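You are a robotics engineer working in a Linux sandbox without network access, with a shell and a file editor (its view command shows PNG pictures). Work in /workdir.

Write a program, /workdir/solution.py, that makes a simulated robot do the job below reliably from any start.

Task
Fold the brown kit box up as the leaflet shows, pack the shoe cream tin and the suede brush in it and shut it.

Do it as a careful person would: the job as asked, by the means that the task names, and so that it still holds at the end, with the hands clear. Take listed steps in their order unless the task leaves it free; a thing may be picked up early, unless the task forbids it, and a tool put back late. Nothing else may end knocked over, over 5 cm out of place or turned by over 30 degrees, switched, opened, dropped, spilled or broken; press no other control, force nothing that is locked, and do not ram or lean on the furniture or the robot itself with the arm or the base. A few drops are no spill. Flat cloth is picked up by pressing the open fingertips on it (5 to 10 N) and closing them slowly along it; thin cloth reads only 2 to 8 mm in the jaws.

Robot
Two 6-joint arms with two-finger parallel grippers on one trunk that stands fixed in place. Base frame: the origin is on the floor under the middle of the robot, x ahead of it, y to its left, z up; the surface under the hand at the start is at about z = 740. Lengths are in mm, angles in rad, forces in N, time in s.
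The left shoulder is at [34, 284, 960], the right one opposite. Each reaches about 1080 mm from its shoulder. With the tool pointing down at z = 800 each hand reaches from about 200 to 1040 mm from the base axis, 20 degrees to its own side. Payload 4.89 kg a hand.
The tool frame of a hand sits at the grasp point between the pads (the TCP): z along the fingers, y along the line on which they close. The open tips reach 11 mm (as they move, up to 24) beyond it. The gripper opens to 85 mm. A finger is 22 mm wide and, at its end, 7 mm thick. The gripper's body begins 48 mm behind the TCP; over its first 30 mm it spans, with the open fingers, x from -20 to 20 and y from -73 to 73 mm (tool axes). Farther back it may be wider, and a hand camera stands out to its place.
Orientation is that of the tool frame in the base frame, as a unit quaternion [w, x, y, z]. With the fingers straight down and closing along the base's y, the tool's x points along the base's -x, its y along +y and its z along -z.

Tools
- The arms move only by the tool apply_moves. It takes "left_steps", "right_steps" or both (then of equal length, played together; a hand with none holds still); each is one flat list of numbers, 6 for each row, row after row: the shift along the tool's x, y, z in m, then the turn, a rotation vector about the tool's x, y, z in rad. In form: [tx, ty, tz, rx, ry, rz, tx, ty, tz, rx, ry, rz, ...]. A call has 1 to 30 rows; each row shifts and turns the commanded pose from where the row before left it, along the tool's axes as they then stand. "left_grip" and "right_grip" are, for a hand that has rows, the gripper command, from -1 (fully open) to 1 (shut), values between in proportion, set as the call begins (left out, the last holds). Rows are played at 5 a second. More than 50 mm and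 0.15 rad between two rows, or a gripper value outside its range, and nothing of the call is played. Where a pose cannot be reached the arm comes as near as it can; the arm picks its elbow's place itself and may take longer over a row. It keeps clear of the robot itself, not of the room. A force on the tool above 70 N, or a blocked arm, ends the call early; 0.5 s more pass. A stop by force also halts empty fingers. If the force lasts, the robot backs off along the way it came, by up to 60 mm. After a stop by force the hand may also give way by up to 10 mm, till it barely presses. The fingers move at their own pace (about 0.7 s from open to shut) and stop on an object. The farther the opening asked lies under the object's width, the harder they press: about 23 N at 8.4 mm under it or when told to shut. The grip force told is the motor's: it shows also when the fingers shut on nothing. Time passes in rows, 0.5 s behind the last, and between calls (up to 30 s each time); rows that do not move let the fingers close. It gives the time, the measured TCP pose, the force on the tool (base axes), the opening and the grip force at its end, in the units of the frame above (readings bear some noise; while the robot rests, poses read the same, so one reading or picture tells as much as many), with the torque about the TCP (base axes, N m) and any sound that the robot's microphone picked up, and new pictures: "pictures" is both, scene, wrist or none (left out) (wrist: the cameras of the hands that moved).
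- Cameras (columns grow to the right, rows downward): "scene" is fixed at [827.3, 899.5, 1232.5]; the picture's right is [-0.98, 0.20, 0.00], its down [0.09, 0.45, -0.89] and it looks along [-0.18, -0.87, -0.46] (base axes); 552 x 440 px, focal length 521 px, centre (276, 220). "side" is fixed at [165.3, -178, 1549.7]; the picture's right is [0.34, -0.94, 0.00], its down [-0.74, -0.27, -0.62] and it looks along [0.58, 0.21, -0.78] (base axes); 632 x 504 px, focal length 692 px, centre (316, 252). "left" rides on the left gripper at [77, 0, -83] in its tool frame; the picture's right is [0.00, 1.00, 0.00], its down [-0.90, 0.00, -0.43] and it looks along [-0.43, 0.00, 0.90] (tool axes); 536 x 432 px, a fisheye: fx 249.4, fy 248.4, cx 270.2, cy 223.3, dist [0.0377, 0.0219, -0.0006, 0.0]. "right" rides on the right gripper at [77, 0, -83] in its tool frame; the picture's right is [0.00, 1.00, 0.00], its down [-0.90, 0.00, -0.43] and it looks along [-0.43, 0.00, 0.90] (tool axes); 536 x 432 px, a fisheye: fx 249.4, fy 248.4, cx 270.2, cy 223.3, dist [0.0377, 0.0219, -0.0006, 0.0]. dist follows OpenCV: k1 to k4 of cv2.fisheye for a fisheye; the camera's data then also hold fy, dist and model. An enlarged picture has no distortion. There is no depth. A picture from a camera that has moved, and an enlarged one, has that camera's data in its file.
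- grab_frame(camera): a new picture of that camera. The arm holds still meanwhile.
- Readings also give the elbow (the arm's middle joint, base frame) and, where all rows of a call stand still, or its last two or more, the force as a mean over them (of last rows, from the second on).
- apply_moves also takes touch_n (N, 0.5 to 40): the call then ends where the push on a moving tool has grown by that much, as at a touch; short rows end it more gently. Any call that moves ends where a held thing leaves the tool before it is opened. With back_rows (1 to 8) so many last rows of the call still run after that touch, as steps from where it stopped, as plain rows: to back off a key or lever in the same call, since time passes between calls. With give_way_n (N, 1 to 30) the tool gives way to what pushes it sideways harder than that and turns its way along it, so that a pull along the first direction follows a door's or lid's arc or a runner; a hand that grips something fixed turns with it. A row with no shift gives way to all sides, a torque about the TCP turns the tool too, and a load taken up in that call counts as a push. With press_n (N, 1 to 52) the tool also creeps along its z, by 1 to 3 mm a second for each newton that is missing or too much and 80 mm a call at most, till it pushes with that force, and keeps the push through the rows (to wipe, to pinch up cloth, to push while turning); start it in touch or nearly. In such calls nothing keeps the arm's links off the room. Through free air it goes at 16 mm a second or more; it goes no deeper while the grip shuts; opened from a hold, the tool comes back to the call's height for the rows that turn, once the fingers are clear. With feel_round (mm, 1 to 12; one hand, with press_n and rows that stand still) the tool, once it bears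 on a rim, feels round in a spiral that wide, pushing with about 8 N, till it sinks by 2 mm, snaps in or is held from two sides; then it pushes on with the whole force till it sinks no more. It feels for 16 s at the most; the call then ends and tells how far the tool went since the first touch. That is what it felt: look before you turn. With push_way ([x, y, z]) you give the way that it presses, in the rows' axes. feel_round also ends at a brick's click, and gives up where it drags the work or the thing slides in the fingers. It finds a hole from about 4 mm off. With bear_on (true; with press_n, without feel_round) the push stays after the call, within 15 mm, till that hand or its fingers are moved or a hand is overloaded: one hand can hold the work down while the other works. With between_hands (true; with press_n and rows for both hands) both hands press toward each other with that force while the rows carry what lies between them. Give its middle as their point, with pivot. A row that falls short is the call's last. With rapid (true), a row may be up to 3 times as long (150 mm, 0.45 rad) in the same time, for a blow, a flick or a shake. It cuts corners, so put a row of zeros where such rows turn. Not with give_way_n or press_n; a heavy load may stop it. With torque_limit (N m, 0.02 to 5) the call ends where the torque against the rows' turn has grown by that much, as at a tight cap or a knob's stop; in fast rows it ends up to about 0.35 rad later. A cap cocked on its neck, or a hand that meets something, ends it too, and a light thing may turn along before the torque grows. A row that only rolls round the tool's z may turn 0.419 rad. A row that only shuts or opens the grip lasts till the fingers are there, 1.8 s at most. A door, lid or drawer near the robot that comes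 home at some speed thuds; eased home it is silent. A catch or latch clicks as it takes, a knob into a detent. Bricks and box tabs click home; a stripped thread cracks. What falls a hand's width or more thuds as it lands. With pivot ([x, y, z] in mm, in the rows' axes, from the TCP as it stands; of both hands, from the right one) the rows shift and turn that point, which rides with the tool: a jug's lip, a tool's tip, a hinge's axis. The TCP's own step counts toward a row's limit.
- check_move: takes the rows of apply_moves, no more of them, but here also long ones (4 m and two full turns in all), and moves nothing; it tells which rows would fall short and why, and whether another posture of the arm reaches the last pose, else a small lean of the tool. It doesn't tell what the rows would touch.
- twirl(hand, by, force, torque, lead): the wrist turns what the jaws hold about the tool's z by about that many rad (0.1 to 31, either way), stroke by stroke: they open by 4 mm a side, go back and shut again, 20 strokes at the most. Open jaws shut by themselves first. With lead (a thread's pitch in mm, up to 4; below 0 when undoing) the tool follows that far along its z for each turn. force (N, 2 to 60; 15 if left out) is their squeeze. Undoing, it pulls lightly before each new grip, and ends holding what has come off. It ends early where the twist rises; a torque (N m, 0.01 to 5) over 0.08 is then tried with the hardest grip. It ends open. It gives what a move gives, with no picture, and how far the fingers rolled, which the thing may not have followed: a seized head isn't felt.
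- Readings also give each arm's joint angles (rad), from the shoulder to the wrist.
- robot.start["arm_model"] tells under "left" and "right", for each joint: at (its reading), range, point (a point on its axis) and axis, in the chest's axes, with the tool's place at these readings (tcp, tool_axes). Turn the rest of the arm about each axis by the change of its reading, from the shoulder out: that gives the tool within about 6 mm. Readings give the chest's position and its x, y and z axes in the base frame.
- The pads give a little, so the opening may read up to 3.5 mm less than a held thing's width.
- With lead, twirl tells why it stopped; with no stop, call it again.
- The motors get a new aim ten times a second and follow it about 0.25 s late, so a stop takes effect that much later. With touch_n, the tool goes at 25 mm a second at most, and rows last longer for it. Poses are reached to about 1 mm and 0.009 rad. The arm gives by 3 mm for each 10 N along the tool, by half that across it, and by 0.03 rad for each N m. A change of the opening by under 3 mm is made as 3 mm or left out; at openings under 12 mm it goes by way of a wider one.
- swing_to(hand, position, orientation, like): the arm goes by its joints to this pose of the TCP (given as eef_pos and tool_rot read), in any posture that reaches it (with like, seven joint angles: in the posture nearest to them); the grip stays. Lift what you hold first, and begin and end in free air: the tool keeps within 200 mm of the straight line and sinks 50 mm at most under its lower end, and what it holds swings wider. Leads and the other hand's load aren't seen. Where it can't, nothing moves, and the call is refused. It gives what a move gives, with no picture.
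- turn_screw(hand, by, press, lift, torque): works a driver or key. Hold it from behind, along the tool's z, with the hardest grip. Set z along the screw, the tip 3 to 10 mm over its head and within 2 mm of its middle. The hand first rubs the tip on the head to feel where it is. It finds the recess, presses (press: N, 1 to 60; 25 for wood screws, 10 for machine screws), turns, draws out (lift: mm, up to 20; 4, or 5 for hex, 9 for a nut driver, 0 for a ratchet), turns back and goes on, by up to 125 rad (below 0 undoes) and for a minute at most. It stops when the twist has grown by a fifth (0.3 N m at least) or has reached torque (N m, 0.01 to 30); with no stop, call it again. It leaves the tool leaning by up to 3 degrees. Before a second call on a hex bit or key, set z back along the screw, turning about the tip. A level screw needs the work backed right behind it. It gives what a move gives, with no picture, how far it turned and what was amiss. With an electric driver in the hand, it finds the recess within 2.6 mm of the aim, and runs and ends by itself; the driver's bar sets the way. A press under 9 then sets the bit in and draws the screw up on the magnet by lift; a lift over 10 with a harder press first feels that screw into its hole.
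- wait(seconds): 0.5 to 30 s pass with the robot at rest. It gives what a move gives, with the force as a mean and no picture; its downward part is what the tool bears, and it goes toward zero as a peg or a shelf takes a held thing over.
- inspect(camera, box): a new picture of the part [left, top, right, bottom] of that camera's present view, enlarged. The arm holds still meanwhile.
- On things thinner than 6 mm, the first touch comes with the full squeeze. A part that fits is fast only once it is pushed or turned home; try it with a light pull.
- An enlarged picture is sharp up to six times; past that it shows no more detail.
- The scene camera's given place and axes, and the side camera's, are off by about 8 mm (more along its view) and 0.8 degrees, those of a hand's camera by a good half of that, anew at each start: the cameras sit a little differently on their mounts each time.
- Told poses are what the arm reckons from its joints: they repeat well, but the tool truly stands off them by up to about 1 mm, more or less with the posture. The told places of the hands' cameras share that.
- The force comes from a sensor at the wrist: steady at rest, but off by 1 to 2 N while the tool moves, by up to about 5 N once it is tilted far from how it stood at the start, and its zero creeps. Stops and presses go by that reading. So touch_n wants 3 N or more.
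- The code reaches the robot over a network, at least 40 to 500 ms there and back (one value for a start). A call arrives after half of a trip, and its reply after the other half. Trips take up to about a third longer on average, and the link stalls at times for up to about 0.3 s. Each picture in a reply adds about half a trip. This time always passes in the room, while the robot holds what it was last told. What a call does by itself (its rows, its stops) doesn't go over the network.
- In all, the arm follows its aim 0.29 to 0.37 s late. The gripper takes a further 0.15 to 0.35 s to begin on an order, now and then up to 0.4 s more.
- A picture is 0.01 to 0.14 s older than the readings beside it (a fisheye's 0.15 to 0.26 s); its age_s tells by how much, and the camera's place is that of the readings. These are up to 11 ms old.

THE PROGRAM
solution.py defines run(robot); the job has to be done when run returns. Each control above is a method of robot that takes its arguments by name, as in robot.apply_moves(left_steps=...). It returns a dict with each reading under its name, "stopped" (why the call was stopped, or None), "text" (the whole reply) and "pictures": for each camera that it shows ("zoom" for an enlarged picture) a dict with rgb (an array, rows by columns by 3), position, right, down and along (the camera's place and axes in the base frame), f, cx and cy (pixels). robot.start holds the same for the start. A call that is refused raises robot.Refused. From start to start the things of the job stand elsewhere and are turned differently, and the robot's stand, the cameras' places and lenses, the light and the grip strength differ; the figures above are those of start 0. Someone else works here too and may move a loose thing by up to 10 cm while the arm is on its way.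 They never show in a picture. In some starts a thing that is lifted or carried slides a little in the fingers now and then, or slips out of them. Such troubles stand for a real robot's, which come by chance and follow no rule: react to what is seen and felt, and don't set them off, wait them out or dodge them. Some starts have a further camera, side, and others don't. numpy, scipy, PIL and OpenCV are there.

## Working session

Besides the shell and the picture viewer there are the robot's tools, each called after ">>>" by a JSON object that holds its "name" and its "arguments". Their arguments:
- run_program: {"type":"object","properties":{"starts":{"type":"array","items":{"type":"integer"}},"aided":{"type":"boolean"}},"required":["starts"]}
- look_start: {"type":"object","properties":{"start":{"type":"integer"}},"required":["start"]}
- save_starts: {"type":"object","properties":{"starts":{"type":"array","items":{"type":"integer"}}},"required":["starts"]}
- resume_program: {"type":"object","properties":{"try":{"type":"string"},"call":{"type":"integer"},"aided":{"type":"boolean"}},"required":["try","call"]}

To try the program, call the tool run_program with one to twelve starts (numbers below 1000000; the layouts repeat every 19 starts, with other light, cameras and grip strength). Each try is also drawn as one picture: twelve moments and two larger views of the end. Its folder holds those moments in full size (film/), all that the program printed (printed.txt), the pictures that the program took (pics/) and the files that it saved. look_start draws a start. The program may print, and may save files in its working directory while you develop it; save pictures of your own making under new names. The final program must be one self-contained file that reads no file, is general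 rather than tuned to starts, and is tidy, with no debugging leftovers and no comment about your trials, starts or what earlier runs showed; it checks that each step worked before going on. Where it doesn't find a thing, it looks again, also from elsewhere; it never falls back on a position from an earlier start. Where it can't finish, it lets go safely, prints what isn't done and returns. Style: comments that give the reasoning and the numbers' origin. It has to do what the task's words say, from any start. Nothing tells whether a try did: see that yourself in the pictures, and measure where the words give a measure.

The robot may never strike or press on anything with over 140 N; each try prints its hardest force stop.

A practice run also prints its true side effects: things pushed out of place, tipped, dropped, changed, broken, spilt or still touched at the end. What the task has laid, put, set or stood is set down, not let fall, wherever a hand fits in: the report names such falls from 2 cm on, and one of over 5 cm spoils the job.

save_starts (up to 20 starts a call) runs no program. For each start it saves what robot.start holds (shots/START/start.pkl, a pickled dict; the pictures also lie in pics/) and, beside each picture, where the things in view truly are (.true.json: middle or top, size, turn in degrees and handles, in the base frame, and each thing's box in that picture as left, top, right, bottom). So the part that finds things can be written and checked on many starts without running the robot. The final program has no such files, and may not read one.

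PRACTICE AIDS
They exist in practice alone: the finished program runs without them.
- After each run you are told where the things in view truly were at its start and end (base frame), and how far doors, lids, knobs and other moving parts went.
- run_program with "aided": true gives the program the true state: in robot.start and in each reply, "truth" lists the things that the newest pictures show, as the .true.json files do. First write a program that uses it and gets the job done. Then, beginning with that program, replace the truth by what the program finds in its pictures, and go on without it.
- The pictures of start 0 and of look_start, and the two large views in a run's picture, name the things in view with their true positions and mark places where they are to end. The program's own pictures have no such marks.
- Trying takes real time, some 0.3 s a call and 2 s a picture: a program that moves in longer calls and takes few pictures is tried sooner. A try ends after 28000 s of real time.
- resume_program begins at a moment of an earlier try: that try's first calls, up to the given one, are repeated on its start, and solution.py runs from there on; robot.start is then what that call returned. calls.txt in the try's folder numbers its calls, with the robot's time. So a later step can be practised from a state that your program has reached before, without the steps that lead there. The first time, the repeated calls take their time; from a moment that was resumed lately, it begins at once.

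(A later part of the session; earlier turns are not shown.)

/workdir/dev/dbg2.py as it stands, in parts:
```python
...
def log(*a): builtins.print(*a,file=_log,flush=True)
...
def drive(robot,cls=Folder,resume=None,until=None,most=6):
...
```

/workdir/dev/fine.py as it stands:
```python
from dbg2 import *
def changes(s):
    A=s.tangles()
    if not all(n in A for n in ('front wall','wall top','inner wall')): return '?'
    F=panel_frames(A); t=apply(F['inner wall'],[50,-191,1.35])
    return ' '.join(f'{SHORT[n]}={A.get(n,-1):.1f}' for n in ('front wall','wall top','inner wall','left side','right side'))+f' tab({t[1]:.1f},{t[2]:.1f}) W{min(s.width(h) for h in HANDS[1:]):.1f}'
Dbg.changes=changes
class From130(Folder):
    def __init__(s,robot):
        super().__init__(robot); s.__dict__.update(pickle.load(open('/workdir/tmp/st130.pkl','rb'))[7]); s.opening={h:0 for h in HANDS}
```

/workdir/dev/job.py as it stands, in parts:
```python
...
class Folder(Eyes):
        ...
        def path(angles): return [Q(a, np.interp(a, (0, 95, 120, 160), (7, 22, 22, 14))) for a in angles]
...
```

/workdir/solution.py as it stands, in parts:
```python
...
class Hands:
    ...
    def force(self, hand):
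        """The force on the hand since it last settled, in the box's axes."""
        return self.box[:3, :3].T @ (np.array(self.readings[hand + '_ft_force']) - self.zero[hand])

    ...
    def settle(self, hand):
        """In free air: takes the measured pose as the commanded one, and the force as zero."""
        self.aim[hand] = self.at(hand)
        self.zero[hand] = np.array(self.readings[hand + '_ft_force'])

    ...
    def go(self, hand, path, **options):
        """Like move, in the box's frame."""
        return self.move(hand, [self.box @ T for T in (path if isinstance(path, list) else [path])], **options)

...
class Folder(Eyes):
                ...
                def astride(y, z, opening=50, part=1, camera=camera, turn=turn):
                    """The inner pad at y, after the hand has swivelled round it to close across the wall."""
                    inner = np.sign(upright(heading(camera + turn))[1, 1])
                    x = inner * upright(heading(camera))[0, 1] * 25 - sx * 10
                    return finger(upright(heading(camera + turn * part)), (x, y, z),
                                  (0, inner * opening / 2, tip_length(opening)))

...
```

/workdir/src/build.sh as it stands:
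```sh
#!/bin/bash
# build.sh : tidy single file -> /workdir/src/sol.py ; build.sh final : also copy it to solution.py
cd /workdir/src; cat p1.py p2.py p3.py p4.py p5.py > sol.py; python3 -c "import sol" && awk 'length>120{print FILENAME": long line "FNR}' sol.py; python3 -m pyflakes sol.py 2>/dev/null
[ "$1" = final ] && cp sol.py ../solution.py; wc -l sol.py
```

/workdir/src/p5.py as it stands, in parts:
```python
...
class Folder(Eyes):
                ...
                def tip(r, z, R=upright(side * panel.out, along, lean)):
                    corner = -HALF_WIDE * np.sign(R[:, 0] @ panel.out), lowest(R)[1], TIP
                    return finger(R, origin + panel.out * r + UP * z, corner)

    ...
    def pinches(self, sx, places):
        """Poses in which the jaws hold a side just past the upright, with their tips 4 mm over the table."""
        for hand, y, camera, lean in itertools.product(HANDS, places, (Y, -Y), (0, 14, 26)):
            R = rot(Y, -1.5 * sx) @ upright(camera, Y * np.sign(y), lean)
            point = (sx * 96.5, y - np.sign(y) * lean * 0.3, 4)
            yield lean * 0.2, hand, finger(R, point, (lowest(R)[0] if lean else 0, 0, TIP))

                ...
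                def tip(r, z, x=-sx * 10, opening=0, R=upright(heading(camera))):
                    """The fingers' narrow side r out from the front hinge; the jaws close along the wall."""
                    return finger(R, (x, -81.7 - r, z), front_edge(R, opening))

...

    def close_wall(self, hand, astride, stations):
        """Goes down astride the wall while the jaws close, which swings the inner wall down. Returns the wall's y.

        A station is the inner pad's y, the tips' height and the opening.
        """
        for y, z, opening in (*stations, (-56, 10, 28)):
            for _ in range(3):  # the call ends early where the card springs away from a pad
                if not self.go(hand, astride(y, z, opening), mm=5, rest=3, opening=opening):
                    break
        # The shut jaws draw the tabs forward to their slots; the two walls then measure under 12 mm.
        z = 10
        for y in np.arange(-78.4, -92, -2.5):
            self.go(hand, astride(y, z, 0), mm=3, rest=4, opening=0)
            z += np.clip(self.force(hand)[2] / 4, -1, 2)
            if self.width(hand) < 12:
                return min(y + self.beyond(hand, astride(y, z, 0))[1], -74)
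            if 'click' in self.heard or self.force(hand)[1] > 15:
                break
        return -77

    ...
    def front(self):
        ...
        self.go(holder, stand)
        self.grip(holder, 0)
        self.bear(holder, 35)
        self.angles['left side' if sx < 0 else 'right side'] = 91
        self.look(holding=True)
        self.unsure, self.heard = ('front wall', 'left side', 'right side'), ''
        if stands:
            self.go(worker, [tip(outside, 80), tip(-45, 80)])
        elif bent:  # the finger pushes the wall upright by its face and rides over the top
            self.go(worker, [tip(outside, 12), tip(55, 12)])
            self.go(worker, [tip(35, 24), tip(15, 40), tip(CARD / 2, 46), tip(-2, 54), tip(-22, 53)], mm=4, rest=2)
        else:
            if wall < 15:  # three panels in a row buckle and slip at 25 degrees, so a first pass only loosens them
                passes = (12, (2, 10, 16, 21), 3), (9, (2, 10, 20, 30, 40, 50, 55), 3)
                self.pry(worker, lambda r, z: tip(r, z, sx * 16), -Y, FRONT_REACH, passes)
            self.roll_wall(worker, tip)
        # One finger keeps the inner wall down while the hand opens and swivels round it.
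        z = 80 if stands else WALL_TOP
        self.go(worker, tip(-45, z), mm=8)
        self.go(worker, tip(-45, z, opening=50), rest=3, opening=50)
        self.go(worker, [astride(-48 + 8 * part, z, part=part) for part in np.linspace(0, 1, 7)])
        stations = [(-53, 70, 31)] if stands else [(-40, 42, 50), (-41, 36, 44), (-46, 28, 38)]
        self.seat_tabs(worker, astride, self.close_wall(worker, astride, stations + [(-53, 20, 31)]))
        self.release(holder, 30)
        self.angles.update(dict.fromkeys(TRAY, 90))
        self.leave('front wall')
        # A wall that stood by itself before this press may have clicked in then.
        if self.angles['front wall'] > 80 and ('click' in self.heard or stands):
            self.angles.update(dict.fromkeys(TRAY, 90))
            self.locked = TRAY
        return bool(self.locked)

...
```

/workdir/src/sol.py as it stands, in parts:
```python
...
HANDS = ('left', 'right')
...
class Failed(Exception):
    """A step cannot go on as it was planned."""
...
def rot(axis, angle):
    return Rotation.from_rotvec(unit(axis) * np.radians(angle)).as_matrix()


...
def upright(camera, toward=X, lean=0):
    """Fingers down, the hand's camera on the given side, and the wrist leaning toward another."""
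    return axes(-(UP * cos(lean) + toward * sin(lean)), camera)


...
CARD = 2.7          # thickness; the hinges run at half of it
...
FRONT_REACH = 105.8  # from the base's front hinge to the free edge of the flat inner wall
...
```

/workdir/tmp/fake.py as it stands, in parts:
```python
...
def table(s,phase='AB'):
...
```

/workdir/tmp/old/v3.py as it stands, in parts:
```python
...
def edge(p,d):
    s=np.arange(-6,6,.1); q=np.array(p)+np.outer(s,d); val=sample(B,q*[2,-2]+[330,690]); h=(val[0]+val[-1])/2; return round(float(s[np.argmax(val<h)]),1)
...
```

```bash
cd /workdir && grep -n "close_wall\|seat_tabs\|LOOK\|RETRY\|heard\|front:" runs/067_start130/log.txt | cut -c1-170 | head -90
```

```text
3: [5] LOOK b [0.94] (0.2,-0.3,-0.1) d(-0.6,-0.7,0.4) 
4: [6] front:1440 L(96.8,12.2,8.8) F(0.1,-0.4,0.4) w45 LBE=87 LFE=89 LS=80 RBE=86 RFE=88 RS=79 d(-0.6,-0.7,0.4)
5: [7] front:1441 L(96.8,12.2,8.9) F(-0.1,-0.6,0.3) w3 RS=91 d(0.6,-0.1,-0.0)
7: [11] LOOK b [0.9] (0.8,0.3,-0.4) d(-0.6,-0.6,0.3) 
31: [34] front:1458 R(-8.3,-47.5,56.1) F(0.0,-2.4,3.5)  LS=86 WT=73 d(-1.8,2.6,-0.1)
32: [35] front:1459 R(-8.1,-47.1,52.1) F(-0.1,-0.0,3.7) w51 FW=88 WT=76 d(-1.8,2.6,-0.1)
33: [36] front:1460 R(16.4,-64.2,51.4) F(-0.1,-0.7,2.1) w50 LFE=94 WT=79 d(-1.8,2.6,-0.1)
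34: [37] close_wall:1409 R(16.3,-63.9,41.8) F(-0.6,0.2,5.0) w51 IW=27 LS=88 d(-1.8,2.6,-0.1)
35: [38] close_wall:1409 R(16.2,-61.9,36.2) F(-1.1,1.0,4.9) w46 IW=37 LFE=92 d(-1.8,2.6,-0.1)
36: [39] close_wall:1409 R(16.4,-64.3,28.3) F(0.2,0.4,3.3) w37 LFE=90 WT=94 d(-2.0,2.6,-0.2)
37: [40] close_wall:1409 R(16.1,-66.8,21.5) F(0.2,2.4,4.7) w31 IW=47 LS=90 WT=98 d(-2.0,2.6,-0.2)
38: [41] close_wall:1409 R(15.9,-68.5,11.5) F(0.3,2.5,3.3) w29 IW=58 d(-1.8,2.4,-0.1)
39: [42] close_wall:1414 R(16.3,-74.7,11.8) F(1.6,10.0,1.8) w17 IW=95 WT=75 d(-2.0,-0.2,0.6)
40: [43] close_wall:1414 R(16.4,-77.9,12.3) F(2.1,9.4,1.7) w10 IW=110 WT=70 d(-2.1,-0.4,0.5)
41: [44] seat_tabs:1424 R(16.7,-78.8,14.2) F(0.3,0.3,-0.8) w24 LS=88 d(-2.1,-0.4,0.5)
42: [45] seat_tabs:1425 R(16.5,-78.5,70.4) F(-0.0,0.1,-0.6) w24  d(-2.1,-0.4,0.5)
43: [46] seat_tabs:1426 R(16.8,-76.2,64.2) F(0.0,0.2,-0.1)   d(-2.1,-0.3,0.6)
44: [47] seat_tabs:1429 R(15.3,-75.7,56.6) F(1.0,0.4,4.3)  FW=52 IW=64 LFE=87 WT=53 d(-2.1,-0.3,0.6)
45: [48] seat_tabs:1429 R(14.8,-75.9,53.5) F(0.2,-0.5,7.6)  IW=66 LS=90 WT=56 d(-2.1,-0.3,0.6)
46: [49] seat_tabs:1429 R(14.8,-75.5,53.2) F(-0.5,-1.7,15.3)  LFE=92 d(-2.1,-0.3,0.6)
47: [50] seat_tabs:1429 R(14.8,-75.2,53.1) F(-3.5,-3.2,21.9)  LFE=94 d(-2.1,-0.3,0.6)
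48: [51] seat_tabs:1429 R(14.9,-74.9,53.0) F(-4.3,-4.7,27.8)  LFE=98 d(-2.1,-0.3,0.6)
49: [52] seat_tabs:1432 R(14.8,-76.5,75.4) F(0.1,-0.1,-0.8)  IW=61 LFE=92 LS=84 WT=54 d(-2.3,-0.1,0.5)
51: [57] LOOK b [0.94, 0.95, 0.83] (-3.8,1.6,0.2) d(-1.0,-0.9,0.3) FW=51/51 IW=50/60
52: RETRY front wall up and rolled over: not yet
53: [61] LOOK b [0.98] (0.2,-0.3,0.0) d(-1.1,-0.6,0.2) IW=49/60
55: [66] LOOK b [0.98] (-0.1,-0.0,-0.0) d(-1.0,-0.6,0.2) IW=48/60
56: [67] front:1440 L(96.0,12.0,8.2) F(-0.1,0.1,0.5) w45  d(-1.0,-0.6,0.2)
57: [68] front:1441 L(96.0,12.0,8.2) F(-0.2,-0.4,0.0) w3 RS=92 d(-0.3,-0.3,0.2)
59: [72] LOOK b [0.88] (0.5,0.5,-0.2) d(-1.0,-0.7,0.2) IW=47/60
60: [73] front:1449 R(-9.9,-148.5,11.9) F(-0.2,-0.1,-0.4)   d(-1.0,-0.7,0.2)
61: [74] front:1450 R(-14.9,-79.0,50.4) F(-12.3,-25.9,1.0)  FW=91 IW=53 LFE=95 RFE=90 WT=44 d(-0.3,12.9,-3.9)
62: [75] front:1458 R(-19.8,-59.5,52.2) F(-24.9,-39.4,6.1)  WT=47 d(1.1,29.5,-9.8)
63: [76] front:1459 R(-9.5,-47.5,53.3) F(-0.1,-3.2,5.1) w50 LS=85 WT=58 d(-3.6,30.8,-13.0)
64: [77] front:1460 R(15.8,-65.0,50.4) F(0.1,-0.5,-0.7) w49  d(-3.6,27.0,-11.8)
65: [78] close_wall:1409 R(15.3,-63.9,42.9) F(-0.3,1.6,6.9) w51 IW=73 LFE=94 RFE=92 d(-3.6,26.0,-11.5)
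66: [79] close_wall:1409 R(15.5,-62.3,34.8) F(0.4,1.5,3.5) w45 IW=82 LS=87 WT=64 d(-3.8,25.5,-11.6)
67: [80] close_wall:1409 R(15.8,-64.0,27.9) F(0.4,3.0,3.2) w39 IW=95 LFE=91 RFE=90 WT=68 d(-3.8,25.0,-11.2)
68: [81] close_wall:1409 R(15.6,-66.3,22.2) F(1.5,6.0,4.1) w32 IW=104 WT=70 d(-4.0,23.5,-11.0)
69: [82] close_wall:1409 R(16.5,-66.8,14.8) F(2.5,9.5,7.1) w31  d(-4.0,21.9,-10.5)
70: [83] close_wall:1414 R(18.8,-72.2,15.8) F(9.6,19.8,5.8) w11 IW=110 LFE=90 d(-5.9,9.0,-5.9)
71: [84] seat_tabs:1424 R(15.6,-74.1,14.1) F(0.4,1.7,-0.7) w24 IW=104 WT=69 d(-5.8,8.6,-5.7)
72: [85] seat_tabs:1425 R(14.8,-74.4,70.7) F(0.2,-0.1,-0.9) w24 FW=86 IW=68 WT=67 d(-5.2,7.6,-5.1)
73: [86] seat_tabs:1426 R(15.4,-72.7,64.7) F(0.5,-0.2,-0.6)  IW=66 d(-5.2,7.8,-5.0)
74: [87] seat_tabs:1429 R(15.1,-71.3,56.2) F(0.4,0.1,4.2)   d(-5.0,7.9,-4.9)
75: [88] seat_tabs:1429 R(15.3,-71.1,55.7) F(-0.6,-1.6,13.2)  IW=62 d(-4.8,7.9,-5.0)
76: [89] seat_tabs:1429 R(15.6,-70.0,54.9) F(-1.1,-1.8,20.6)  IW=58 WT=76 d(-4.8,7.9,-5.0)
77: [90] seat_tabs:1429 R(15.8,-69.3,54.2) F(-0.6,-0.5,24.1)  LS=89 WT=81 d(-4.8,7.9,-5.0)
78: [91] seat_tabs:1432 R(15.0,-71.6,74.8) F(0.0,0.2,-0.2)  WT=71 d(-4.8,7.9,-5.0)
80: [96] LOOK b [0.95, 0.96, 0.84] (-4.8,9.4,-4.7) d(-0.7,-1.3,0.3) FW=53/52 IW=50/57
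81: RETRY front wall up and rolled over: not yet
```

```bash
cd /workdir && ls runs/065_start131 | head -20; for r in 056 050 051; do for f in runs/${r}_*/log.txt; do echo $f; grep -B2 -A5 -m1 "seat_tabs\|heard: click" $f | cut -c1-140 | head -9; done; done 2>/dev/null | head -80
```

```text
calls.txt
film
film.png
pics
printed.txt
solution.py
runs/056_start38/log.txt
 [188] close_wall:1403 R(33.6,-74.6,13.5) F(-3.5,7.9,3.7) w18 FW=89 IW=89 WT=79 d(0.9,0.6,-0.8)
 [189] close_wall:1403 R(33.6,-78.6,13.9) F(-4.1,4.7,3.6) w10 IW=109 WT=71 d(1.1,0.2,-0.7)
 [190] seat_tabs:1413 R(34.8,-78.1,14.6) F(-0.0,0.7,-0.3) w24 IW=101 RS=89 WT=78 d(1.1,0.2,-0.7)
 [191] seat_tabs:1414 R(35.0,-78.1,70.4) F(-0.1,-0.3,-0.4) w24  d(1.0,0.4,-0.7)
 [192] seat_tabs:1415 R(34.8,-76.0,64.4) F(-0.0,-0.1,-0.4)   d(1.0,0.4,-0.7)
 [193] seat_tabs:1418 R(35.6,-77.0,54.8) F(0.3,0.4,2.6)  IW=99 WT=80 d(1.0,0.4,-0.7)
  ![194]  heard: click, click
 [194] seat_tabs:1418 R(35.5,-76.0,54.4) F(-0.0,-0.8,11.9)  FW=90 d(0.9,0.6,-0.8)
runs/056_start39/log.txt
 [174] close_wall:1398 R(34.4,-68.6,12.1) F(-0.7,1.6,3.9) w28 IW=56 RFE=90 d(0.6,2.1,0.5)
 [175] close_wall:1403 R(34.0,-78.1,12.9) F(0.9,-2.6,5.3) w9 IW=109 RS=88 WT=71 d(0.2,0.6,0.1)
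 [176] seat_tabs:1413 R(34.4,-77.5,15.4) F(0.3,-0.2,-0.1) w24 IW=101 WT=78 d(0.2,0.6,0.1)
 [177] seat_tabs:1414 R(34.4,-77.4,71.4) F(0.1,0.2,0.4) w24  d(0.2,0.6,0.1)
 [178] seat_tabs:1415 R(34.7,-75.6,65.6) F(-0.8,-1.1,0.8)   d(0.2,0.6,0.1)
 [179] seat_tabs:1418 R(34.7,-75.8,53.7) F(1.5,0.2,1.3)  IW=99 WT=80 d(0.2,0.6,0.1)
  ![180]  heard: click, click
 [180] seat_tabs:1418 R(34.6,-75.6,53.2) F(1.7,-0.7,9.4)   d(0.2,0.6,0.1)
runs/056_start41/log.txt
 [174] close_wall:1398 R(35.7,-68.8,12.3) F(-0.3,2.9,3.1) w28 IW=59 d(-1.6,3.1,0.1)
 [175] close_wall:1403 R(35.4,-76.2,13.8) F(-1.3,7.0,4.9) w9 IW=109 RS=88 WT=71 d(-1.5,2.1,-0.2)
 [176] seat_tabs:1413 R(35.7,-75.9,15.0) F(-0.1,-0.1,-0.1) w24 IW=102 WT=78 d(-1.5,2.1,-0.2)
 [177] seat_tabs:1414 R(35.4,-76.6,71.0) F(-0.2,0.2,-0.6) w24  d(-1.5,2.1,-0.2)
 [178] seat_tabs:1415 R(35.4,-74.3,65.1) F(-0.5,0.2,-0.1)   d(-1.5,2.1,-0.2)
  ![179]  heard: click, click
 [179] seat_tabs:1418 R(34.8,-73.9,54.3) F(-0.1,-0.9,1.8)  IW=98 WT=81 d(-1.5,2.1,-0.2)
 [180] seat_tabs:1418 R(34.8,-73.4,53.8) F(0.8,-1.0,11.5)   d(-1.7,2.2,-0.3)
runs/056_start50/log.txt
 [186] close_wall:1398 R(34.4,-68.7,11.9) F(-0.2,2.5,4.1) w28 IW=58 d(0.8,2.4,0.1)
 [187] close_wall:1403 R(33.9,-77.2,13.3) F(-1.5,1.2,4.9) w9 IW=109 RS=88 WT=72 d(0.8,1.1,-0.0)
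 [188] seat_tabs:1413 R(34.6,-76.4,14.7) F(-0.2,-0.6,-0.2) w24 IW=102 WT=78 d(0.8,1.1,-0.0)
 [189] seat_tabs:1414 R(33.9,-76.4,70.4) F(0.7,0.1,0.2) w24  d(0.8,1.1,-0.0)
 [190] seat_tabs:1415 R(34.6,-74.5,64.7) F(0.2,-0.0,0.3)   d(0.8,1.1,-0.0)
 [191] seat_tabs:1418 R(35.0,-75.3,54.6) F(0.0,0.9,1.7)  IW=99 WT=80 d(0.8,1.1,-0.0)
  ![192]  heard: click, click
 [192] seat_tabs:1418 R(34.6,-75.5,53.9) F(0.7,-0.5,11.7)   d(0.8,1.1,-0.0)
runs/056_start52/log.txt
 [173] close_wall:1398 R(36.0,-68.2,13.0) F(0.0,1.7,4.4) w29 IW=55 RFE=90 d(0.1,2.3,0.2)
 [174] close_wall:1403 R(35.2,-78.6,13.1) F(-1.8,-2.8,4.9) w9 IW=108 RS=88 WT=72 d(-0.0,0.4,-0.4)
 [175] seat_tabs:1413 R(36.1,-77.7,15.3) F(0.1,-0.2,-0.5) w24 IW=101 WT=78 d(-0.0,0.4,-0.4)
 [176] seat_tabs:1414 R(36.2,-77.4,70.8) F(0.3,-0.8,-1.0) w24  d(-0.0,0.4,-0.4)
 [177] seat_tabs:1415 R(36.2,-76.0,65.1) F(-0.2,-0.2,-0.4)   d(-0.0,0.4,-0.4)
 [178] seat_tabs:1418 R(35.0,-75.9,53.6) F(0.2,-0.3,0.1)  IW=100 WT=79 d(-0.0,0.4,-0.4)
  ![179]  heard: click, click
 [179] seat_tabs:1418 R(34.8,-76.0,52.4) F(0.5,-1.1,6.9)   d(-0.0,0.4,-0.4)
runs/056_start56/log.txt
 [177] close_wall:1398 R(-15.3,-69.7,9.9) F(-0.8,2.0,3.8) w28 IW=60 d(1.5,0.5,0.2)
 [178] close_wall:1403 R(-15.3,-77.9,10.8) F(-2.7,3.4,6.2) w9 FW=90 IW=108 RS=88 WT=72 d(1.8,-0.4,-0.0)
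 [179] seat_tabs:1413 R(-15.0,-78.4,13.2) F(-0.6,0.4,0.3) w24 IW=102 WT=78 d(1.8,-0.4,-0.0)
 [180] seat_tabs:1414 R(-14.6,-78.6,69.5) F(-0.2,-0.3,0.0) w24  d(1.8,-0.4,-0.0)
 [181] seat_tabs:1415 R(-14.8,-76.2,63.8) F(-0.1,-0.4,0.3)   d(1.8,-0.4,-0.0)
  ![182]  heard: click, click
 [182] seat_tabs:1418 R(-14.7,-76.5,54.6) F(-0.4,0.5,2.0)  IW=99 WT=80 d(1.8,-0.4,-0.0)
 [183] seat_tabs:1418 R(-14.7,-76.3,54.1) F(-2.3,-0.0,12.6)   d(1.8,-0.4,-0.0)
runs/050_start0/log.txt
 [200] front:347 R(35.1,-78.7,64.1) F(0.0,0.6,0.1)   d(0.3,-1.4,-1.1)
 [201] front:349 R(35.6,-78.5,54.7) F(0.3,-0.2,0.1)   d(0.3,-1.4,-1.1)
  ![202]  heard: click, click
 [202] front:349 R(35.2,-77.5,53.2) F(-1.9,-1.3,8.8)  IW=98 WT=81 d(0.3,-1.4,-1.1)
 [203] front:349 R(35.2,-77.0,52.6) F(-1.7,-0.5,15.8)  FW=90 IW=96 WT=83 d(0.5,-1.3,-1.0)
 [204] front:349 R(35.3,-76.8,52.1) F(-2.4,-1.4,21.3)  IW=91 WT=88 d(0.5,-1.3,-1.0)
 [205] front:349 R(35.1,-76.8,51.8) F(-3.0,-3.0,25.9)  IW=89 WT=90 d(0.5,-1.3,-1.0)
 [206] front:351 R(35.9,-78.3,75.1) F(0.6,-0.5,-0.8)   d(0.7,-1.2,-1.0)
runs/050_start1/log.txt
 [190] front:347 R(35.1,-75.1,65.2) F(0.1,0.1,0.4)   d(0.3,0.4,-0.4)
 [191] front:349 R(34.8,-75.8,53.8) F(-0.2,0.4,0.0)  IW=100 WT=80 d(0.3,0.4,-0.4)
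  ![192]  heard: click, click
 [192] front:349 R(34.6,-75.8,53.5) F(0.3,-0.3,9.7)   d(0.3,0.4,-0.4)
 [193] front:349 R(34.8,-74.8,52.5) F(0.4,-2.7,19.3)  IW=93 WT=86 d(0.3,0.4,-0.4)
 [194] front:349 R(34.8,-74.6,52.1) F(1.7,-3.0,24.2)  IW=90 WT=90 d(0.3,0.4,-0.4)
 [195] front:351 R(34.2,-76.1,75.2) F(0.2,0.3,-0.7)   d(0.3,0.7,-0.3)
 [196] front:352 L(-97.7,14.7,0.6) F(0.0,-0.7,15.4) w32  d(1.0,0.9,-0.5)
runs/050_start10/log.txt
 [185] front:347 R(36.6,-75.2,64.8) F(-0.5,-0.2,-0.8)   d(-0.9,0.7,0.2)
 [186] front:349 R(33.9,-75.7,54.4) F(0.3,0.2,0.0)   d(-0.9,0.7,0.2)
  ![187]  heard: click, click
 [187] front:349 R(34.4,-75.9,53.4) F(0.1,-0.2,8.3)  IW=99 WT=80 d(-0.9,0.7,0.2)
 [188] front:349 R(34.4,-74.6,52.8) F(-1.5,-0.3,16.3)  IW=96 WT=84 d(-0.9,0.7,0.2)
 [189] front:349 R(34.4,-74.4,52.3) F(-2.5,-0.1,21.8)  IW=90 WT=89 d(-0.9,0.7,0.2)
 [190] front:349 R(34.5,-74.5,52.0) F(-3.5,-1.5,26.2)   d(-0.9,0.7,0.2)
```

```bash
cd /workdir && cat > tmp/stubA.py <<'EOF'
import sys; sys.path.insert(0,'/workdir/dev')
from fine import *
class T(From130):
    def seat_tabs(s,hand,astride,y):
        log('exit',y)
        s.go(hand, astride(y + 12, 14, 24), rest=3, opening=24)
        s.settle(hand)
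        yy=y+7; z=14
        for _ in range(12):
            s.go(hand, astride(yy, z, 24), mm=1, rest=2)
            if s.force(hand)[1]>9: break
            yy-=0.7; z-=0.3
        for _ in range(5):
            yy+=0.7; z-=0.3
            s.go(hand, astride(yy, z, 24), mm=1, rest=2)
        super().seat_tabs(hand,astride,y)
def run(robot): drive(robot,T,resume=('../tmp/empty',7),until=7,most=0)
EOF
cp tmp/stubA.py solution.py
```

```text
(no output)
```

>>> {"name": "resume_program", "arguments": {"try": "065_start130", "call": 144, "aided": true}}

```text
start 130: the program ran to its end; ended at 498 s after 73 calls; force stops 0; side effects: none; picture: runs/069_start130/film.png
truly, at the start (base frame, mm): brown kit box middle [681.0, 167.0, 741.0], turned -51.0 degrees; shoe cream tin middle [439.0, 59.0, 750.0], turned -159.0 degrees; brown kit box inside top [682.0, 168.0, 743.0], turned -51.0 degrees; suede brush middle [524.0, -5.0, 752.0], turned -64.0 degrees; brown kit box right front ear middle [673.0, 5.0, 741.0], turned to -0.0 degrees (shut 90.0, open 0.0); brown kit box inner wall middle [552.0, 65.0, 741.0], turned to -0.0 degrees (shut 90.0, open 0.0); brown kit box wall top middle [574.0, 83.0, 741.0], turned to -0.0 degrees (shut 90.0, open 0.0); brown kit box left back ear middle [688.0, 329.0, 741.0], turned to 0.0 degrees (shut 90.0, open 0.0); brown kit box front wall middle [597.0, 101.0, 741.0], turned to -0.0 degrees (shut 90.0, open 0.0); brown kit box left lid wing middle [777.0, 387.0, 741.0], turned to 0.0 degrees (shut 90.0, open 0.0); brown kit box left side middle [604.0, 263.0, 741.0], turned to 0.0 degrees (shut 90.0, open 0.0); brown kit box back wall middle [764.0, 234.0, 741.0], turned to -0.0 degrees (shut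 90.0, open 0.0); brown kit box lid middle [844.0, 298.0, 741.0], turned to 0.0 degrees (shut 90.0, open 0.0); brown kit box right side middle [757.0, 72.0, 741.0], turned to 0.0 degrees (shut 90.0, open 0.0); brown kit box left front ear middle [520.0, 196.0, 741.0], turned to -0.0 degrees (shut 90.0, open 0.0); brown kit box lid flap middle [921.0, 359.0, 741.0], turned to 0.0 degrees (shut 90.0, open 0.0)
truly, at the end (base frame, mm): brown kit box middle [632.0, 204.0, 741.0], turned -22.0 degrees; shoe cream tin middle [439.0, 59.0, 750.0], turned -159.0 degrees; brown kit box inside top [632.0, 206.0, 743.0], turned -22.0 degrees; suede brush middle [459.0, -23.0, 752.0], turned -68.0 degrees; brown kit box right side middle [721.0, 168.0, 767.0], turned to 91.5 degrees (shut 90.0, open 0.0); brown kit box right back ear middle [724.0, 253.0, 766.0], turned to 86.2 degrees (shut 90.0, open 0.0); brown kit box right front ear middle [664.0, 107.0, 766.0], turned to 89.6 degrees (shut 90.0, open 0.0); brown kit box wall top middle [602.0, 132.0, 793.0], turned to 86.9 degrees (shut 90.0, open 0.0); brown kit box inner wall middle [604.0, 135.0, 768.0], turned to 92.3 degrees (shut 90.0, open 0.0); brown kit box front wall middle [601.0, 128.0, 767.0], turned to 89.4 degrees (shut 90.0, open 0.0); brown kit box back wall middle [672.0, 304.0, 741.0], turned to 0.0 degrees (shut 90.0, open 0.0); brown kit box left back ear middle [598.0, 304.0, 767.0], turned to 86.5 degrees (shut 90.0, open 0.0); brown kit box left front ear middle [540.0, 157.0, 767.0], turned to 89.6 degrees (shut 90.0, open 0.0); brown kit box left side middle [542.0, 241.0, 767.0], turned to 89.1 degrees (shut 90.0, open 0.0); brown kit box right lid wing middle [815.0, 360.0, 742.0], turned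 to 0.0 degrees (shut 90.0, open 0.0); brown kit box lid middle [710.0, 398.0, 741.0], turned to -0.0 degrees (shut 90.0, open 0.0)
truly, parts that move: brown kit box right front ear turns from 90 (shut) to 0 (open) degrees: -0 at the start, -0 to 90.2 on the way, 89.6 at the end; brown kit box inner wall turns from 90 (shut) to 0 (open) degrees: -0 at the start, -0 to 110.2 on the way, 92.3 at the end; brown kit box wall top turns from 90 (shut) to 0 (open) degrees: -0 at the start, -0 to 97.5 on the way, 86.9 at the end; brown kit box left back ear turns from 90 (shut) to 0 (open) degrees: 0 at the start, 0 to 86.6 on the way, 86.5 at the end; brown kit box front wall turns from 90 (shut) to 0 (open) degrees: -0 at the start, -0 to 90.6 on the way, 89.4 at the end; brown kit box left lid wing turns from 90 (shut) to 0 (open) degrees: 0 at the start, 0 to 0 on the way, 0 at the end; brown kit box left side turns from 90 (shut) to 0 (open) degrees: 0 at the start, 0 to 90.1 on the way, 89.1 at the end; brown kit box back wall turns from 90 (shut) to 0 (open) degrees: -0 at the start, -0 to 0.3 on the way, 0 at the end
```

```bash
cd /workdir && sed -n '/close_wall/,$p' runs/069_start130/log.txt | cut -c1-150
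```

```text
 [37] close_wall:1409 R(16.1,-63.5,42.8) F(-0.9,0.8,5.7) w52 FW=88.4 WT=77.0 IW=27.2 LS=87.8 RS=91.7 tab(-26.3,42.7) W51.5 d(-1.0,1.7,-0.2)
 [38] close_wall:1409 R(16.2,-61.9,37.5) F(0.7,-0.0,5.4) w46 FW=88.2 WT=77.5 IW=37.0 LS=88.5 RS=91.6 tab(-29.2,34.0) W46.1 d(-1.0,1.7,-0.2)
 [39] close_wall:1409 R(16.3,-64.5,28.8) F(-0.1,0.3,4.0) w38 FW=88.8 WT=90.0 IW=39.8 LS=89.1 RS=91.5 tab(-35.8,20.2) W38.2 d(-1.0,1.7,-0.2)
 [40] close_wall:1409 R(15.8,-67.0,22.1) F(0.2,2.8,4.1) w32 FW=88.4 WT=97.4 IW=45.9 LS=90.1 RS=91.5 tab(-44.5,11.1) W32.0 d(-1.0,1.7,-0.2)
 [41] close_wall:1409 R(15.7,-68.7,11.9) F(0.0,2.3,3.7) w28 FW=88.7 WT=97.5 IW=58.0 LS=90.1 RS=91.5 tab(-53.8,5.1) W28.4 d(-1.0,1.7,-0.2)
 [42] close_wall:1414 R(16.0,-74.1,12.1) F(2.6,9.9,1.0) w18 FW=88.8 WT=79.2 IW=88.8 LS=89.3 RS=91.5 tab(-64.5,3.4) W18.0 d(-1.3,-0.3,0.6)
 [43] close_wall:1414 R(16.2,-78.6,12.6) F(2.5,5.9,1.3) w10 FW=90.0 WT=69.9 IW=110.2 LS=88.9 RS=91.7 tab(-75.6,2.9) W9.7 d(-1.1,-1.1,0.7)
exit -78.65330681583765
 [44] seat_tabs:6 R(16.1,-78.2,15.2) F(0.2,-0.0,-0.2) w24 FW=89.8 WT=70.0 IW=108.7 LS=88.3 RS=91.7 tab(-74.3,2.9) W24.5 d(-1.1,-1.1,0.7)
 [45] seat_tabs:10 R(15.0,-83.4,13.9) F(-0.2,0.4,0.2) w24 FW=89.8 WT=70.3 IW=108.4 LS=88.3 RS=91.7 tab(-74.3,2.9) W24.5 d(-1.2,-0.9,0.7)
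 [46] seat_tabs:10 R(14.9,-84.7,13.7) F(-0.1,0.4,0.3) w24 FW=89.8 WT=70.4 IW=108.4 LS=88.3 RS=91.7 tab(-74.4,2.9) W24.5 d(-1.3,-0.7,0.6)
 [47] seat_tabs:10 R(14.7,-84.8,13.3) F(0.3,0.3,0.1) w24 FW=89.8 WT=70.4 IW=108.3 LS=88.3 RS=91.7 tab(-74.3,2.9) W24.5 d(-1.3,-0.7,0.6)
 [48] seat_tabs:10 R(15.0,-85.2,13.0) F(-1.1,2.0,0.8) w25 FW=89.8 WT=70.4 IW=108.3 LS=88.3 RS=91.7 tab(-74.3,2.9) W24.8 d(-1.3,-0.7,0.6)
 [49] seat_tabs:10 R(15.0,-85.5,13.0) F(-1.2,2.8,1.1) w25 FW=89.8 WT=70.4 IW=108.3 LS=88.3 RS=91.7 tab(-74.3,2.9) W24.8 d(-1.2,-0.9,0.7)
 [50] seat_tabs:10 R(15.3,-86.1,12.9) F(-0.8,4.0,0.6) w25 FW=89.9 WT=70.8 IW=108.6 LS=88.4 RS=91.7 tab(-74.9,2.8) W25.2 d(-1.2,-0.9,0.7)
 [51] seat_tabs:10 R(15.4,-86.4,12.7) F(-0.9,4.1,2.3) w25 FW=89.9 WT=70.9 IW=108.8 LS=88.4 RS=91.7 tab(-75.2,2.8) W25.2 d(-1.2,-0.9,0.7)
 [52] seat_tabs:10 R(15.5,-86.5,12.7) F(-0.7,4.0,2.2) w25 FW=89.9 WT=70.9 IW=108.8 LS=88.4 RS=91.7 tab(-75.2,2.8) W25.2 d(-1.2,-0.9,0.7)
 [53] seat_tabs:10 R(15.2,-86.8,12.5) F(-0.1,6.1,1.7) w26 FW=89.9 WT=71.0 IW=109.1 LS=88.4 RS=91.7 tab(-75.6,2.8) W25.6 d(-1.1,-1.1,0.7)
 [54] seat_tabs:10 R(15.2,-87.1,12.5) F(-0.2,7.2,1.7) w26 FW=89.9 WT=71.0 IW=109.1 LS=88.4 RS=91.7 tab(-75.6,2.8) W25.9 d(-1.1,-1.1,0.7)
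 [55] seat_tabs:10 R(15.6,-87.6,12.5) F(1.0,9.4,1.1) w26 FW=89.9 WT=71.0 IW=109.1 LS=88.4 RS=91.7 tab(-75.6,2.8) W26.3 d(-1.3,-1.2,0.8)
 [56] seat_tabs:15 R(15.6,-87.5,12.6) F(-0.3,7.3,3.3) w26 FW=89.9 WT=71.0 IW=109.1 LS=88.4 RS=91.7 tab(-75.6,2.8) W25.9 d(-1.3,-1.2,0.8)
 [57] seat_tabs:15 R(15.6,-86.9,12.2) F(0.5,4.7,2.9) w26 FW=89.9 WT=71.0 IW=109.1 LS=88.4 RS=91.7 tab(-75.6,2.8) W25.6 d(-1.3,-1.2,0.8)
 [58] seat_tabs:15 R(15.5,-86.8,11.3) F(0.6,3.8,2.2) w25 FW=89.9 WT=70.9 IW=109.1 LS=88.4 RS=91.7 tab(-75.5,2.8) W25.2 d(-1.3,-1.2,0.8)
 [59] seat_tabs:15 R(15.4,-86.9,11.3) F(0.7,4.1,2.3) w25 FW=89.9 WT=70.9 IW=109.1 LS=88.4 RS=91.7 tab(-75.5,2.8) W25.2 d(-1.3,-1.2,0.8)
 [60] seat_tabs:15 R(15.4,-86.0,10.2) F(0.6,3.1,1.7) w25 FW=89.9 WT=70.7 IW=108.6 LS=88.4 RS=91.7 tab(-74.8,2.8) W25.2 d(-1.3,-1.2,0.8)
 [61] seat_tabs:1424 R(14.8,-78.6,14.0) F(0.0,-0.5,-0.5) w24 FW=89.8 WT=70.6 IW=108.2 LS=88.4 RS=91.7 tab(-74.4,2.9) W24.5 d(-1.3,-1.2,0.8)
 [62] seat_tabs:1425 R(14.9,-78.6,70.4) F(0.2,-0.1,-0.3) w24 FW=89.8 WT=70.6 IW=108.2 LS=88.4 RS=91.7 tab(-74.4,2.9) W24.5 d(-1.3,-1.2,0.8)
 [63] seat_tabs:1426 R(15.2,-77.2,64.0) F(-0.1,0.1,0.1)  FW=89.8 WT=70.6 IW=108.2 LS=88.4 RS=91.7 tab(-74.4,2.9) W0.0 d(-1.3,-1.2,0.8)
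 [64] seat_tabs:1429 R(14.7,-76.0,55.4) F(-0.6,-2.2,2.5)  FW=89.8 WT=70.7 IW=108.0 LS=88.4 RS=91.7 tab(-74.3,2.9) W0.0 d(-1.3,-1.2,0.8)
 [65] seat_tabs:1429 R(14.7,-75.8,55.1) F(-1.2,-4.1,10.5)  FW=89.8 WT=71.6 IW=107.2 LS=88.4 RS=91.7 tab(-74.4,2.8) W0.0 d(-1.3,-1.2,0.8)
 [66] seat_tabs:1429 R(15.0,-76.0,54.5) F(-1.4,-3.6,20.0)  FW=89.7 WT=72.8 IW=106.0 LS=88.5 RS=91.7 tab(-74.3,2.7) W0.0 d(-1.3,-1.2,0.8)
  ![67]  heard: click, click
 [67] seat_tabs:1429 R(14.7,-74.7,53.1) F(-3.9,-2.6,23.3)  FW=90.5 WT=86.5 IW=92.6 LS=89.1 RS=91.5 tab(-74.3,1.0) W0.0 d(-1.3,-1.0,0.8)
 [68] seat_tabs:1432 R(14.7,-75.7,75.3) F(0.1,0.3,-0.4)  FW=89.4 WT=86.9 IW=92.3 LS=89.1 RS=91.5 tab(-74.4,1.1) W0.0 d(-1.3,-1.0,0.8)
 [69] release:784 L(94.1,12.3,1.3) F(0.5,-4.8,19.4) w34 FW=89.4 WT=86.9 IW=92.3 LS=89.1 RS=91.5 tab(-74.4,1.1) W0.0 d(-2.8,-0.4,1.0)
 [73] LOOK b [0.98, 0.98, 0.91] (-2.5,-0.4,0.7) d(-1.6,0.3,0.1) FW=92/89 WT=52/87 IW=50/92
END 73 t=497 BW=0 FW=89 IW=92 LBE=86 LFE=90 LS=89 LID=-0 RBE=86 RFE=90 RW=0 RS=92 WT=87
```

```bash
cd /workdir
python3 - <<'EOF'
p='/workdir/src/p5.py'; s=open(p).read()
s=s.replace('''        """Poses in which the jaws hold a side just past the upright, with their tips 4 mm over the table."""
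        for hand, y, camera, lean in itertools.product(HANDS, places, (Y, -Y), (0, 14, 26)):
            R = rot(Y, -1.5 * sx) @ upright(camera, Y * np.sign(y), lean)
''','''        """Poses in which the jaws hold a side upright, with their tips 4 mm over the table.

        A side that leans in by 1.5 degrees or more catches under the end of the front wall's top.
        """
        for hand, y, camera, lean in itertools.product(HANDS, places, (Y, -Y), (0, 14, 26)):
            R = upright(camera, Y * np.sign(y), lean)
''')
s=s.replace('''    def close_wall(self, hand, astride, stations):''','''    def ride_over(self, hand, tip):
        """Pushes a wall that has sprung open upright by its face, and slides over its ridge onto the inner wall.

        The finger climbs while it is held back by over 7 N, since about 12 would turn the box. On the ridge it
        presses with 7 N, whose friction keeps the wall from falling back.
        """
        self.go(hand, [tip(FRONT_REACH + 8, 12), tip(55, 12)])
        r, z = 4, 48
        self.go(hand, [tip(35, 24), tip(15, 40), tip(r, z)], mm=6, rest=2)
        while r > -22:
            _, back, up = self.force(hand) * [1, -1, 1]
            if back > 7:
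                z += 1.5
            else:
                z -= np.clip((7 - up) / 2, 0, 1.5) if r < -4 and z > 51 else 0
                r -= 1.5 if r > -10 else 4
            if z > 64:
                raise Failed('the finger does not get over the front wall')
            self.go(hand, tip(r, z), mm=3, rest=2)

    def close_wall(self, hand, astride, stations):''')
s=s.replace('''        elif bent:  # the finger pushes the wall upright by its face and rides over the top
            self.go(worker, [tip(outside, 12), tip(55, 12)])
            self.go(worker, [tip(35, 24), tip(15, 40), tip(CARD / 2, 46), tip(-2, 54), tip(-22, 53)], mm=4, rest=2)
''','''        elif bent:
            self.ride_over(worker, tip)
''')
s=s.replace('''        stations = [(-53, 70, 31)] if stands else [(-40, 42, 50), (-41, 36, 44), (-46, 28, 38)]
        self.seat_tabs(worker, astride, self.close_wall(worker, astride, stations + [(-53, 20, 31)]))
''','''        swing = [(-40, 42, 50), (-41, 36, 44), (-46, 28, 38), (-53, 20, 31)]
        y = self.close_wall(worker, astride, [(-56, 70, 36), (-56, 20, 36)] if stands else swing)
        self.seat_tabs(worker, astride, y)
''')
open(p,'w').write(s)
EOF
src/build.sh; cat > solution.py <<'EOF'
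import sys; sys.path.insert(0,'/workdir/dev')
from fine import *
def run(robot): drive(robot,From130,resume=('../tmp/empty',7),until=7,most=0)
EOF
grep -n "" runs/067_start130/calls.txt | sed -n '140,147p;196,206p' | cut -c1-120; ls runs/067_start130
```

```text
1867 sol.py
140:140 357.5 s apply_moves
141:141 359.6 s apply_moves
142:142 359.9 s grab_frame
143:143 360.3 s grab_frame
144:144 360.7 s grab_frame
145:145 366.1 s apply_moves
146:146 369.7 s apply_moves
147:147 369.9 s grab_frame
196:196 467.3 s apply_moves
197:197 469.7 s apply_moves
198:198 471.8 s apply_moves
199:199 472.1 s grab_frame
200:200 472.4 s grab_frame
201:201 472.8 s grab_frame
202:202 478.2 s apply_moves
203:203 478.5 s grab_frame
204:204 478.9 s grab_frame
205:205 479.3 s grab_frame
206:206 483.0 s apply_moves
calls.txt
film
film.png
log.txt
pics
printed.txt
solution.py
states2.pkl
```

>>> {"name": "resume_program", "arguments": {"try": "065_start130", "call": 144, "aided": true}}

```text
start 130: the program ran to its end; ended at 473 s after 57 calls; force stops 0; side effects: none; picture: runs/070_start130/film.png
truly, at the start (base frame, mm): brown kit box middle [681.0, 167.0, 741.0], turned -51.0 degrees; shoe cream tin middle [439.0, 59.0, 750.0], turned -159.0 degrees; brown kit box inside top [682.0, 168.0, 743.0], turned -51.0 degrees; suede brush middle [524.0, -5.0, 752.0], turned -64.0 degrees; brown kit box right front ear middle [673.0, 5.0, 741.0], turned to -0.0 degrees (shut 90.0, open 0.0); brown kit box inner wall middle [552.0, 65.0, 741.0], turned to -0.0 degrees (shut 90.0, open 0.0); brown kit box wall top middle [574.0, 83.0, 741.0], turned to -0.0 degrees (shut 90.0, open 0.0); brown kit box left back ear middle [688.0, 329.0, 741.0], turned to 0.0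 degrees (shut 90.0, open 0.0); brown kit box front wall middle [597.0, 101.0, 741.0], turned to -0.0 degrees (shut 90.0, open 0.0); brown kit box left lid wing middle [777.0, 387.0, 741.0], turned to 0.0 degrees (shut 90.0, open 0.0); brown kit box left side middle [604.0, 263.0, 741.0], turned to 0.0 degrees (shut 90.0, open 0.0); brown kit box back wall middle [764.0, 234.0, 741.0], turned to -0.0 degrees (shut 90.0, open 0.0); brown kit box lid middle [844.0, 298.0, 741.0], turned to 0.0 degrees (shut 90.0, open 0.0); brown kit box right side middle [757.0, 72.0, 741.0], turned to 0.0 degrees (shut 90.0, open 0.0); brown kit box left front ear middle [520.0, 196.0, 741.0], turned to -0.0 degrees (shut 90.0, open 0.0); brown kit box lid flap middle [921.0, 359.0, 741.0], turned to 0.0 degrees (shut 90.0, open 0.0)
truly, at the end (base frame, mm): brown kit box middle [632.0, 205.0, 741.0], turned -22.0 degrees; shoe cream tin middle [439.0, 59.0, 750.0], turned -159.0 degrees; brown kit box inside top [632.0, 206.0, 743.0], turned -22.0 degrees; suede brush middle [459.0, -23.0, 752.0], turned -68.0 degrees; brown kit box right side middle [721.0, 168.0, 767.0], turned to 90.5 degrees (shut 90.0, open 0.0); brown kit box right back ear middle [725.0, 253.0, 767.0], turned to 86.2 degrees (shut 90.0, open 0.0); brown kit box right front ear middle [664.0, 107.0, 767.0], turned to 89.6 degrees (shut 90.0, open 0.0); brown kit box wall top middle [602.0, 132.0, 793.0], turned to 89.7 degrees (shut 90.0, open 0.0); brown kit box inner wall middle [603.0, 136.0, 767.0], turned to 89.5 degrees (shut 90.0, open 0.0); brown kit box front wall middle [600.0, 129.0, 767.0], turned to 89.4 degrees (shut 90.0, open 0.0); brown kit box back wall middle [672.0, 304.0, 741.0], turned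 to -0.0 degrees (shut 90.0, open 0.0); brown kit box left back ear middle [599.0, 305.0, 767.0], turned to 86.5 degrees (shut 90.0, open 0.0); brown kit box left front ear middle [539.0, 158.0, 767.0], turned to 89.6 degrees (shut 90.0, open 0.0); brown kit box left side middle [542.0, 241.0, 767.0], turned to 89.2 degrees (shut 90.0, open 0.0); brown kit box right lid wing middle [815.0, 359.0, 742.0], turned to 0.0 degrees (shut 90.0, open 0.0); brown kit box lid middle [711.0, 398.0, 741.0], turned to -0.0 degrees (shut 90.0, open 0.0)
truly, parts that move: brown kit box right front ear turns from 90 (shut) to 0 (open) degrees: -0 at the start, -0 to 110.2 on the way, 89.6 at the end; brown kit box inner wall turns from 90 (shut) to 0 (open) degrees: -0 at the start, -0 to 109.2 on the way, 89.5 at the end; brown kit box wall top turns from 90 (shut) to 0 (open) degrees: -0 at the start, -0 to 98.6 on the way, 89.7 at the end; brown kit box left back ear turns from 90 (shut) to 0 (open) degrees: 0 at the start, 0 to 86.6 on the way, 86.5 at the end; brown kit box front wall turns from 90 (shut) to 0 (open) degrees: -0 at the start, -0 to 91.3 on the way, 89.4 at the end; brown kit box left lid wing turns from 90 (shut) to 0 (open) degrees: 0 at the start, 0 to 0 on the way, 0 at the end; brown kit box left side turns from 90 (shut) to 0 (open) degrees: 0 at the start, 0 to 90.5 on the way, 89.2 at the end; brown kit box back wall turns from 90 (shut) to 0 (open) degrees: -0 at the start, -0 to 0.3 on the way, -0 at the end
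```

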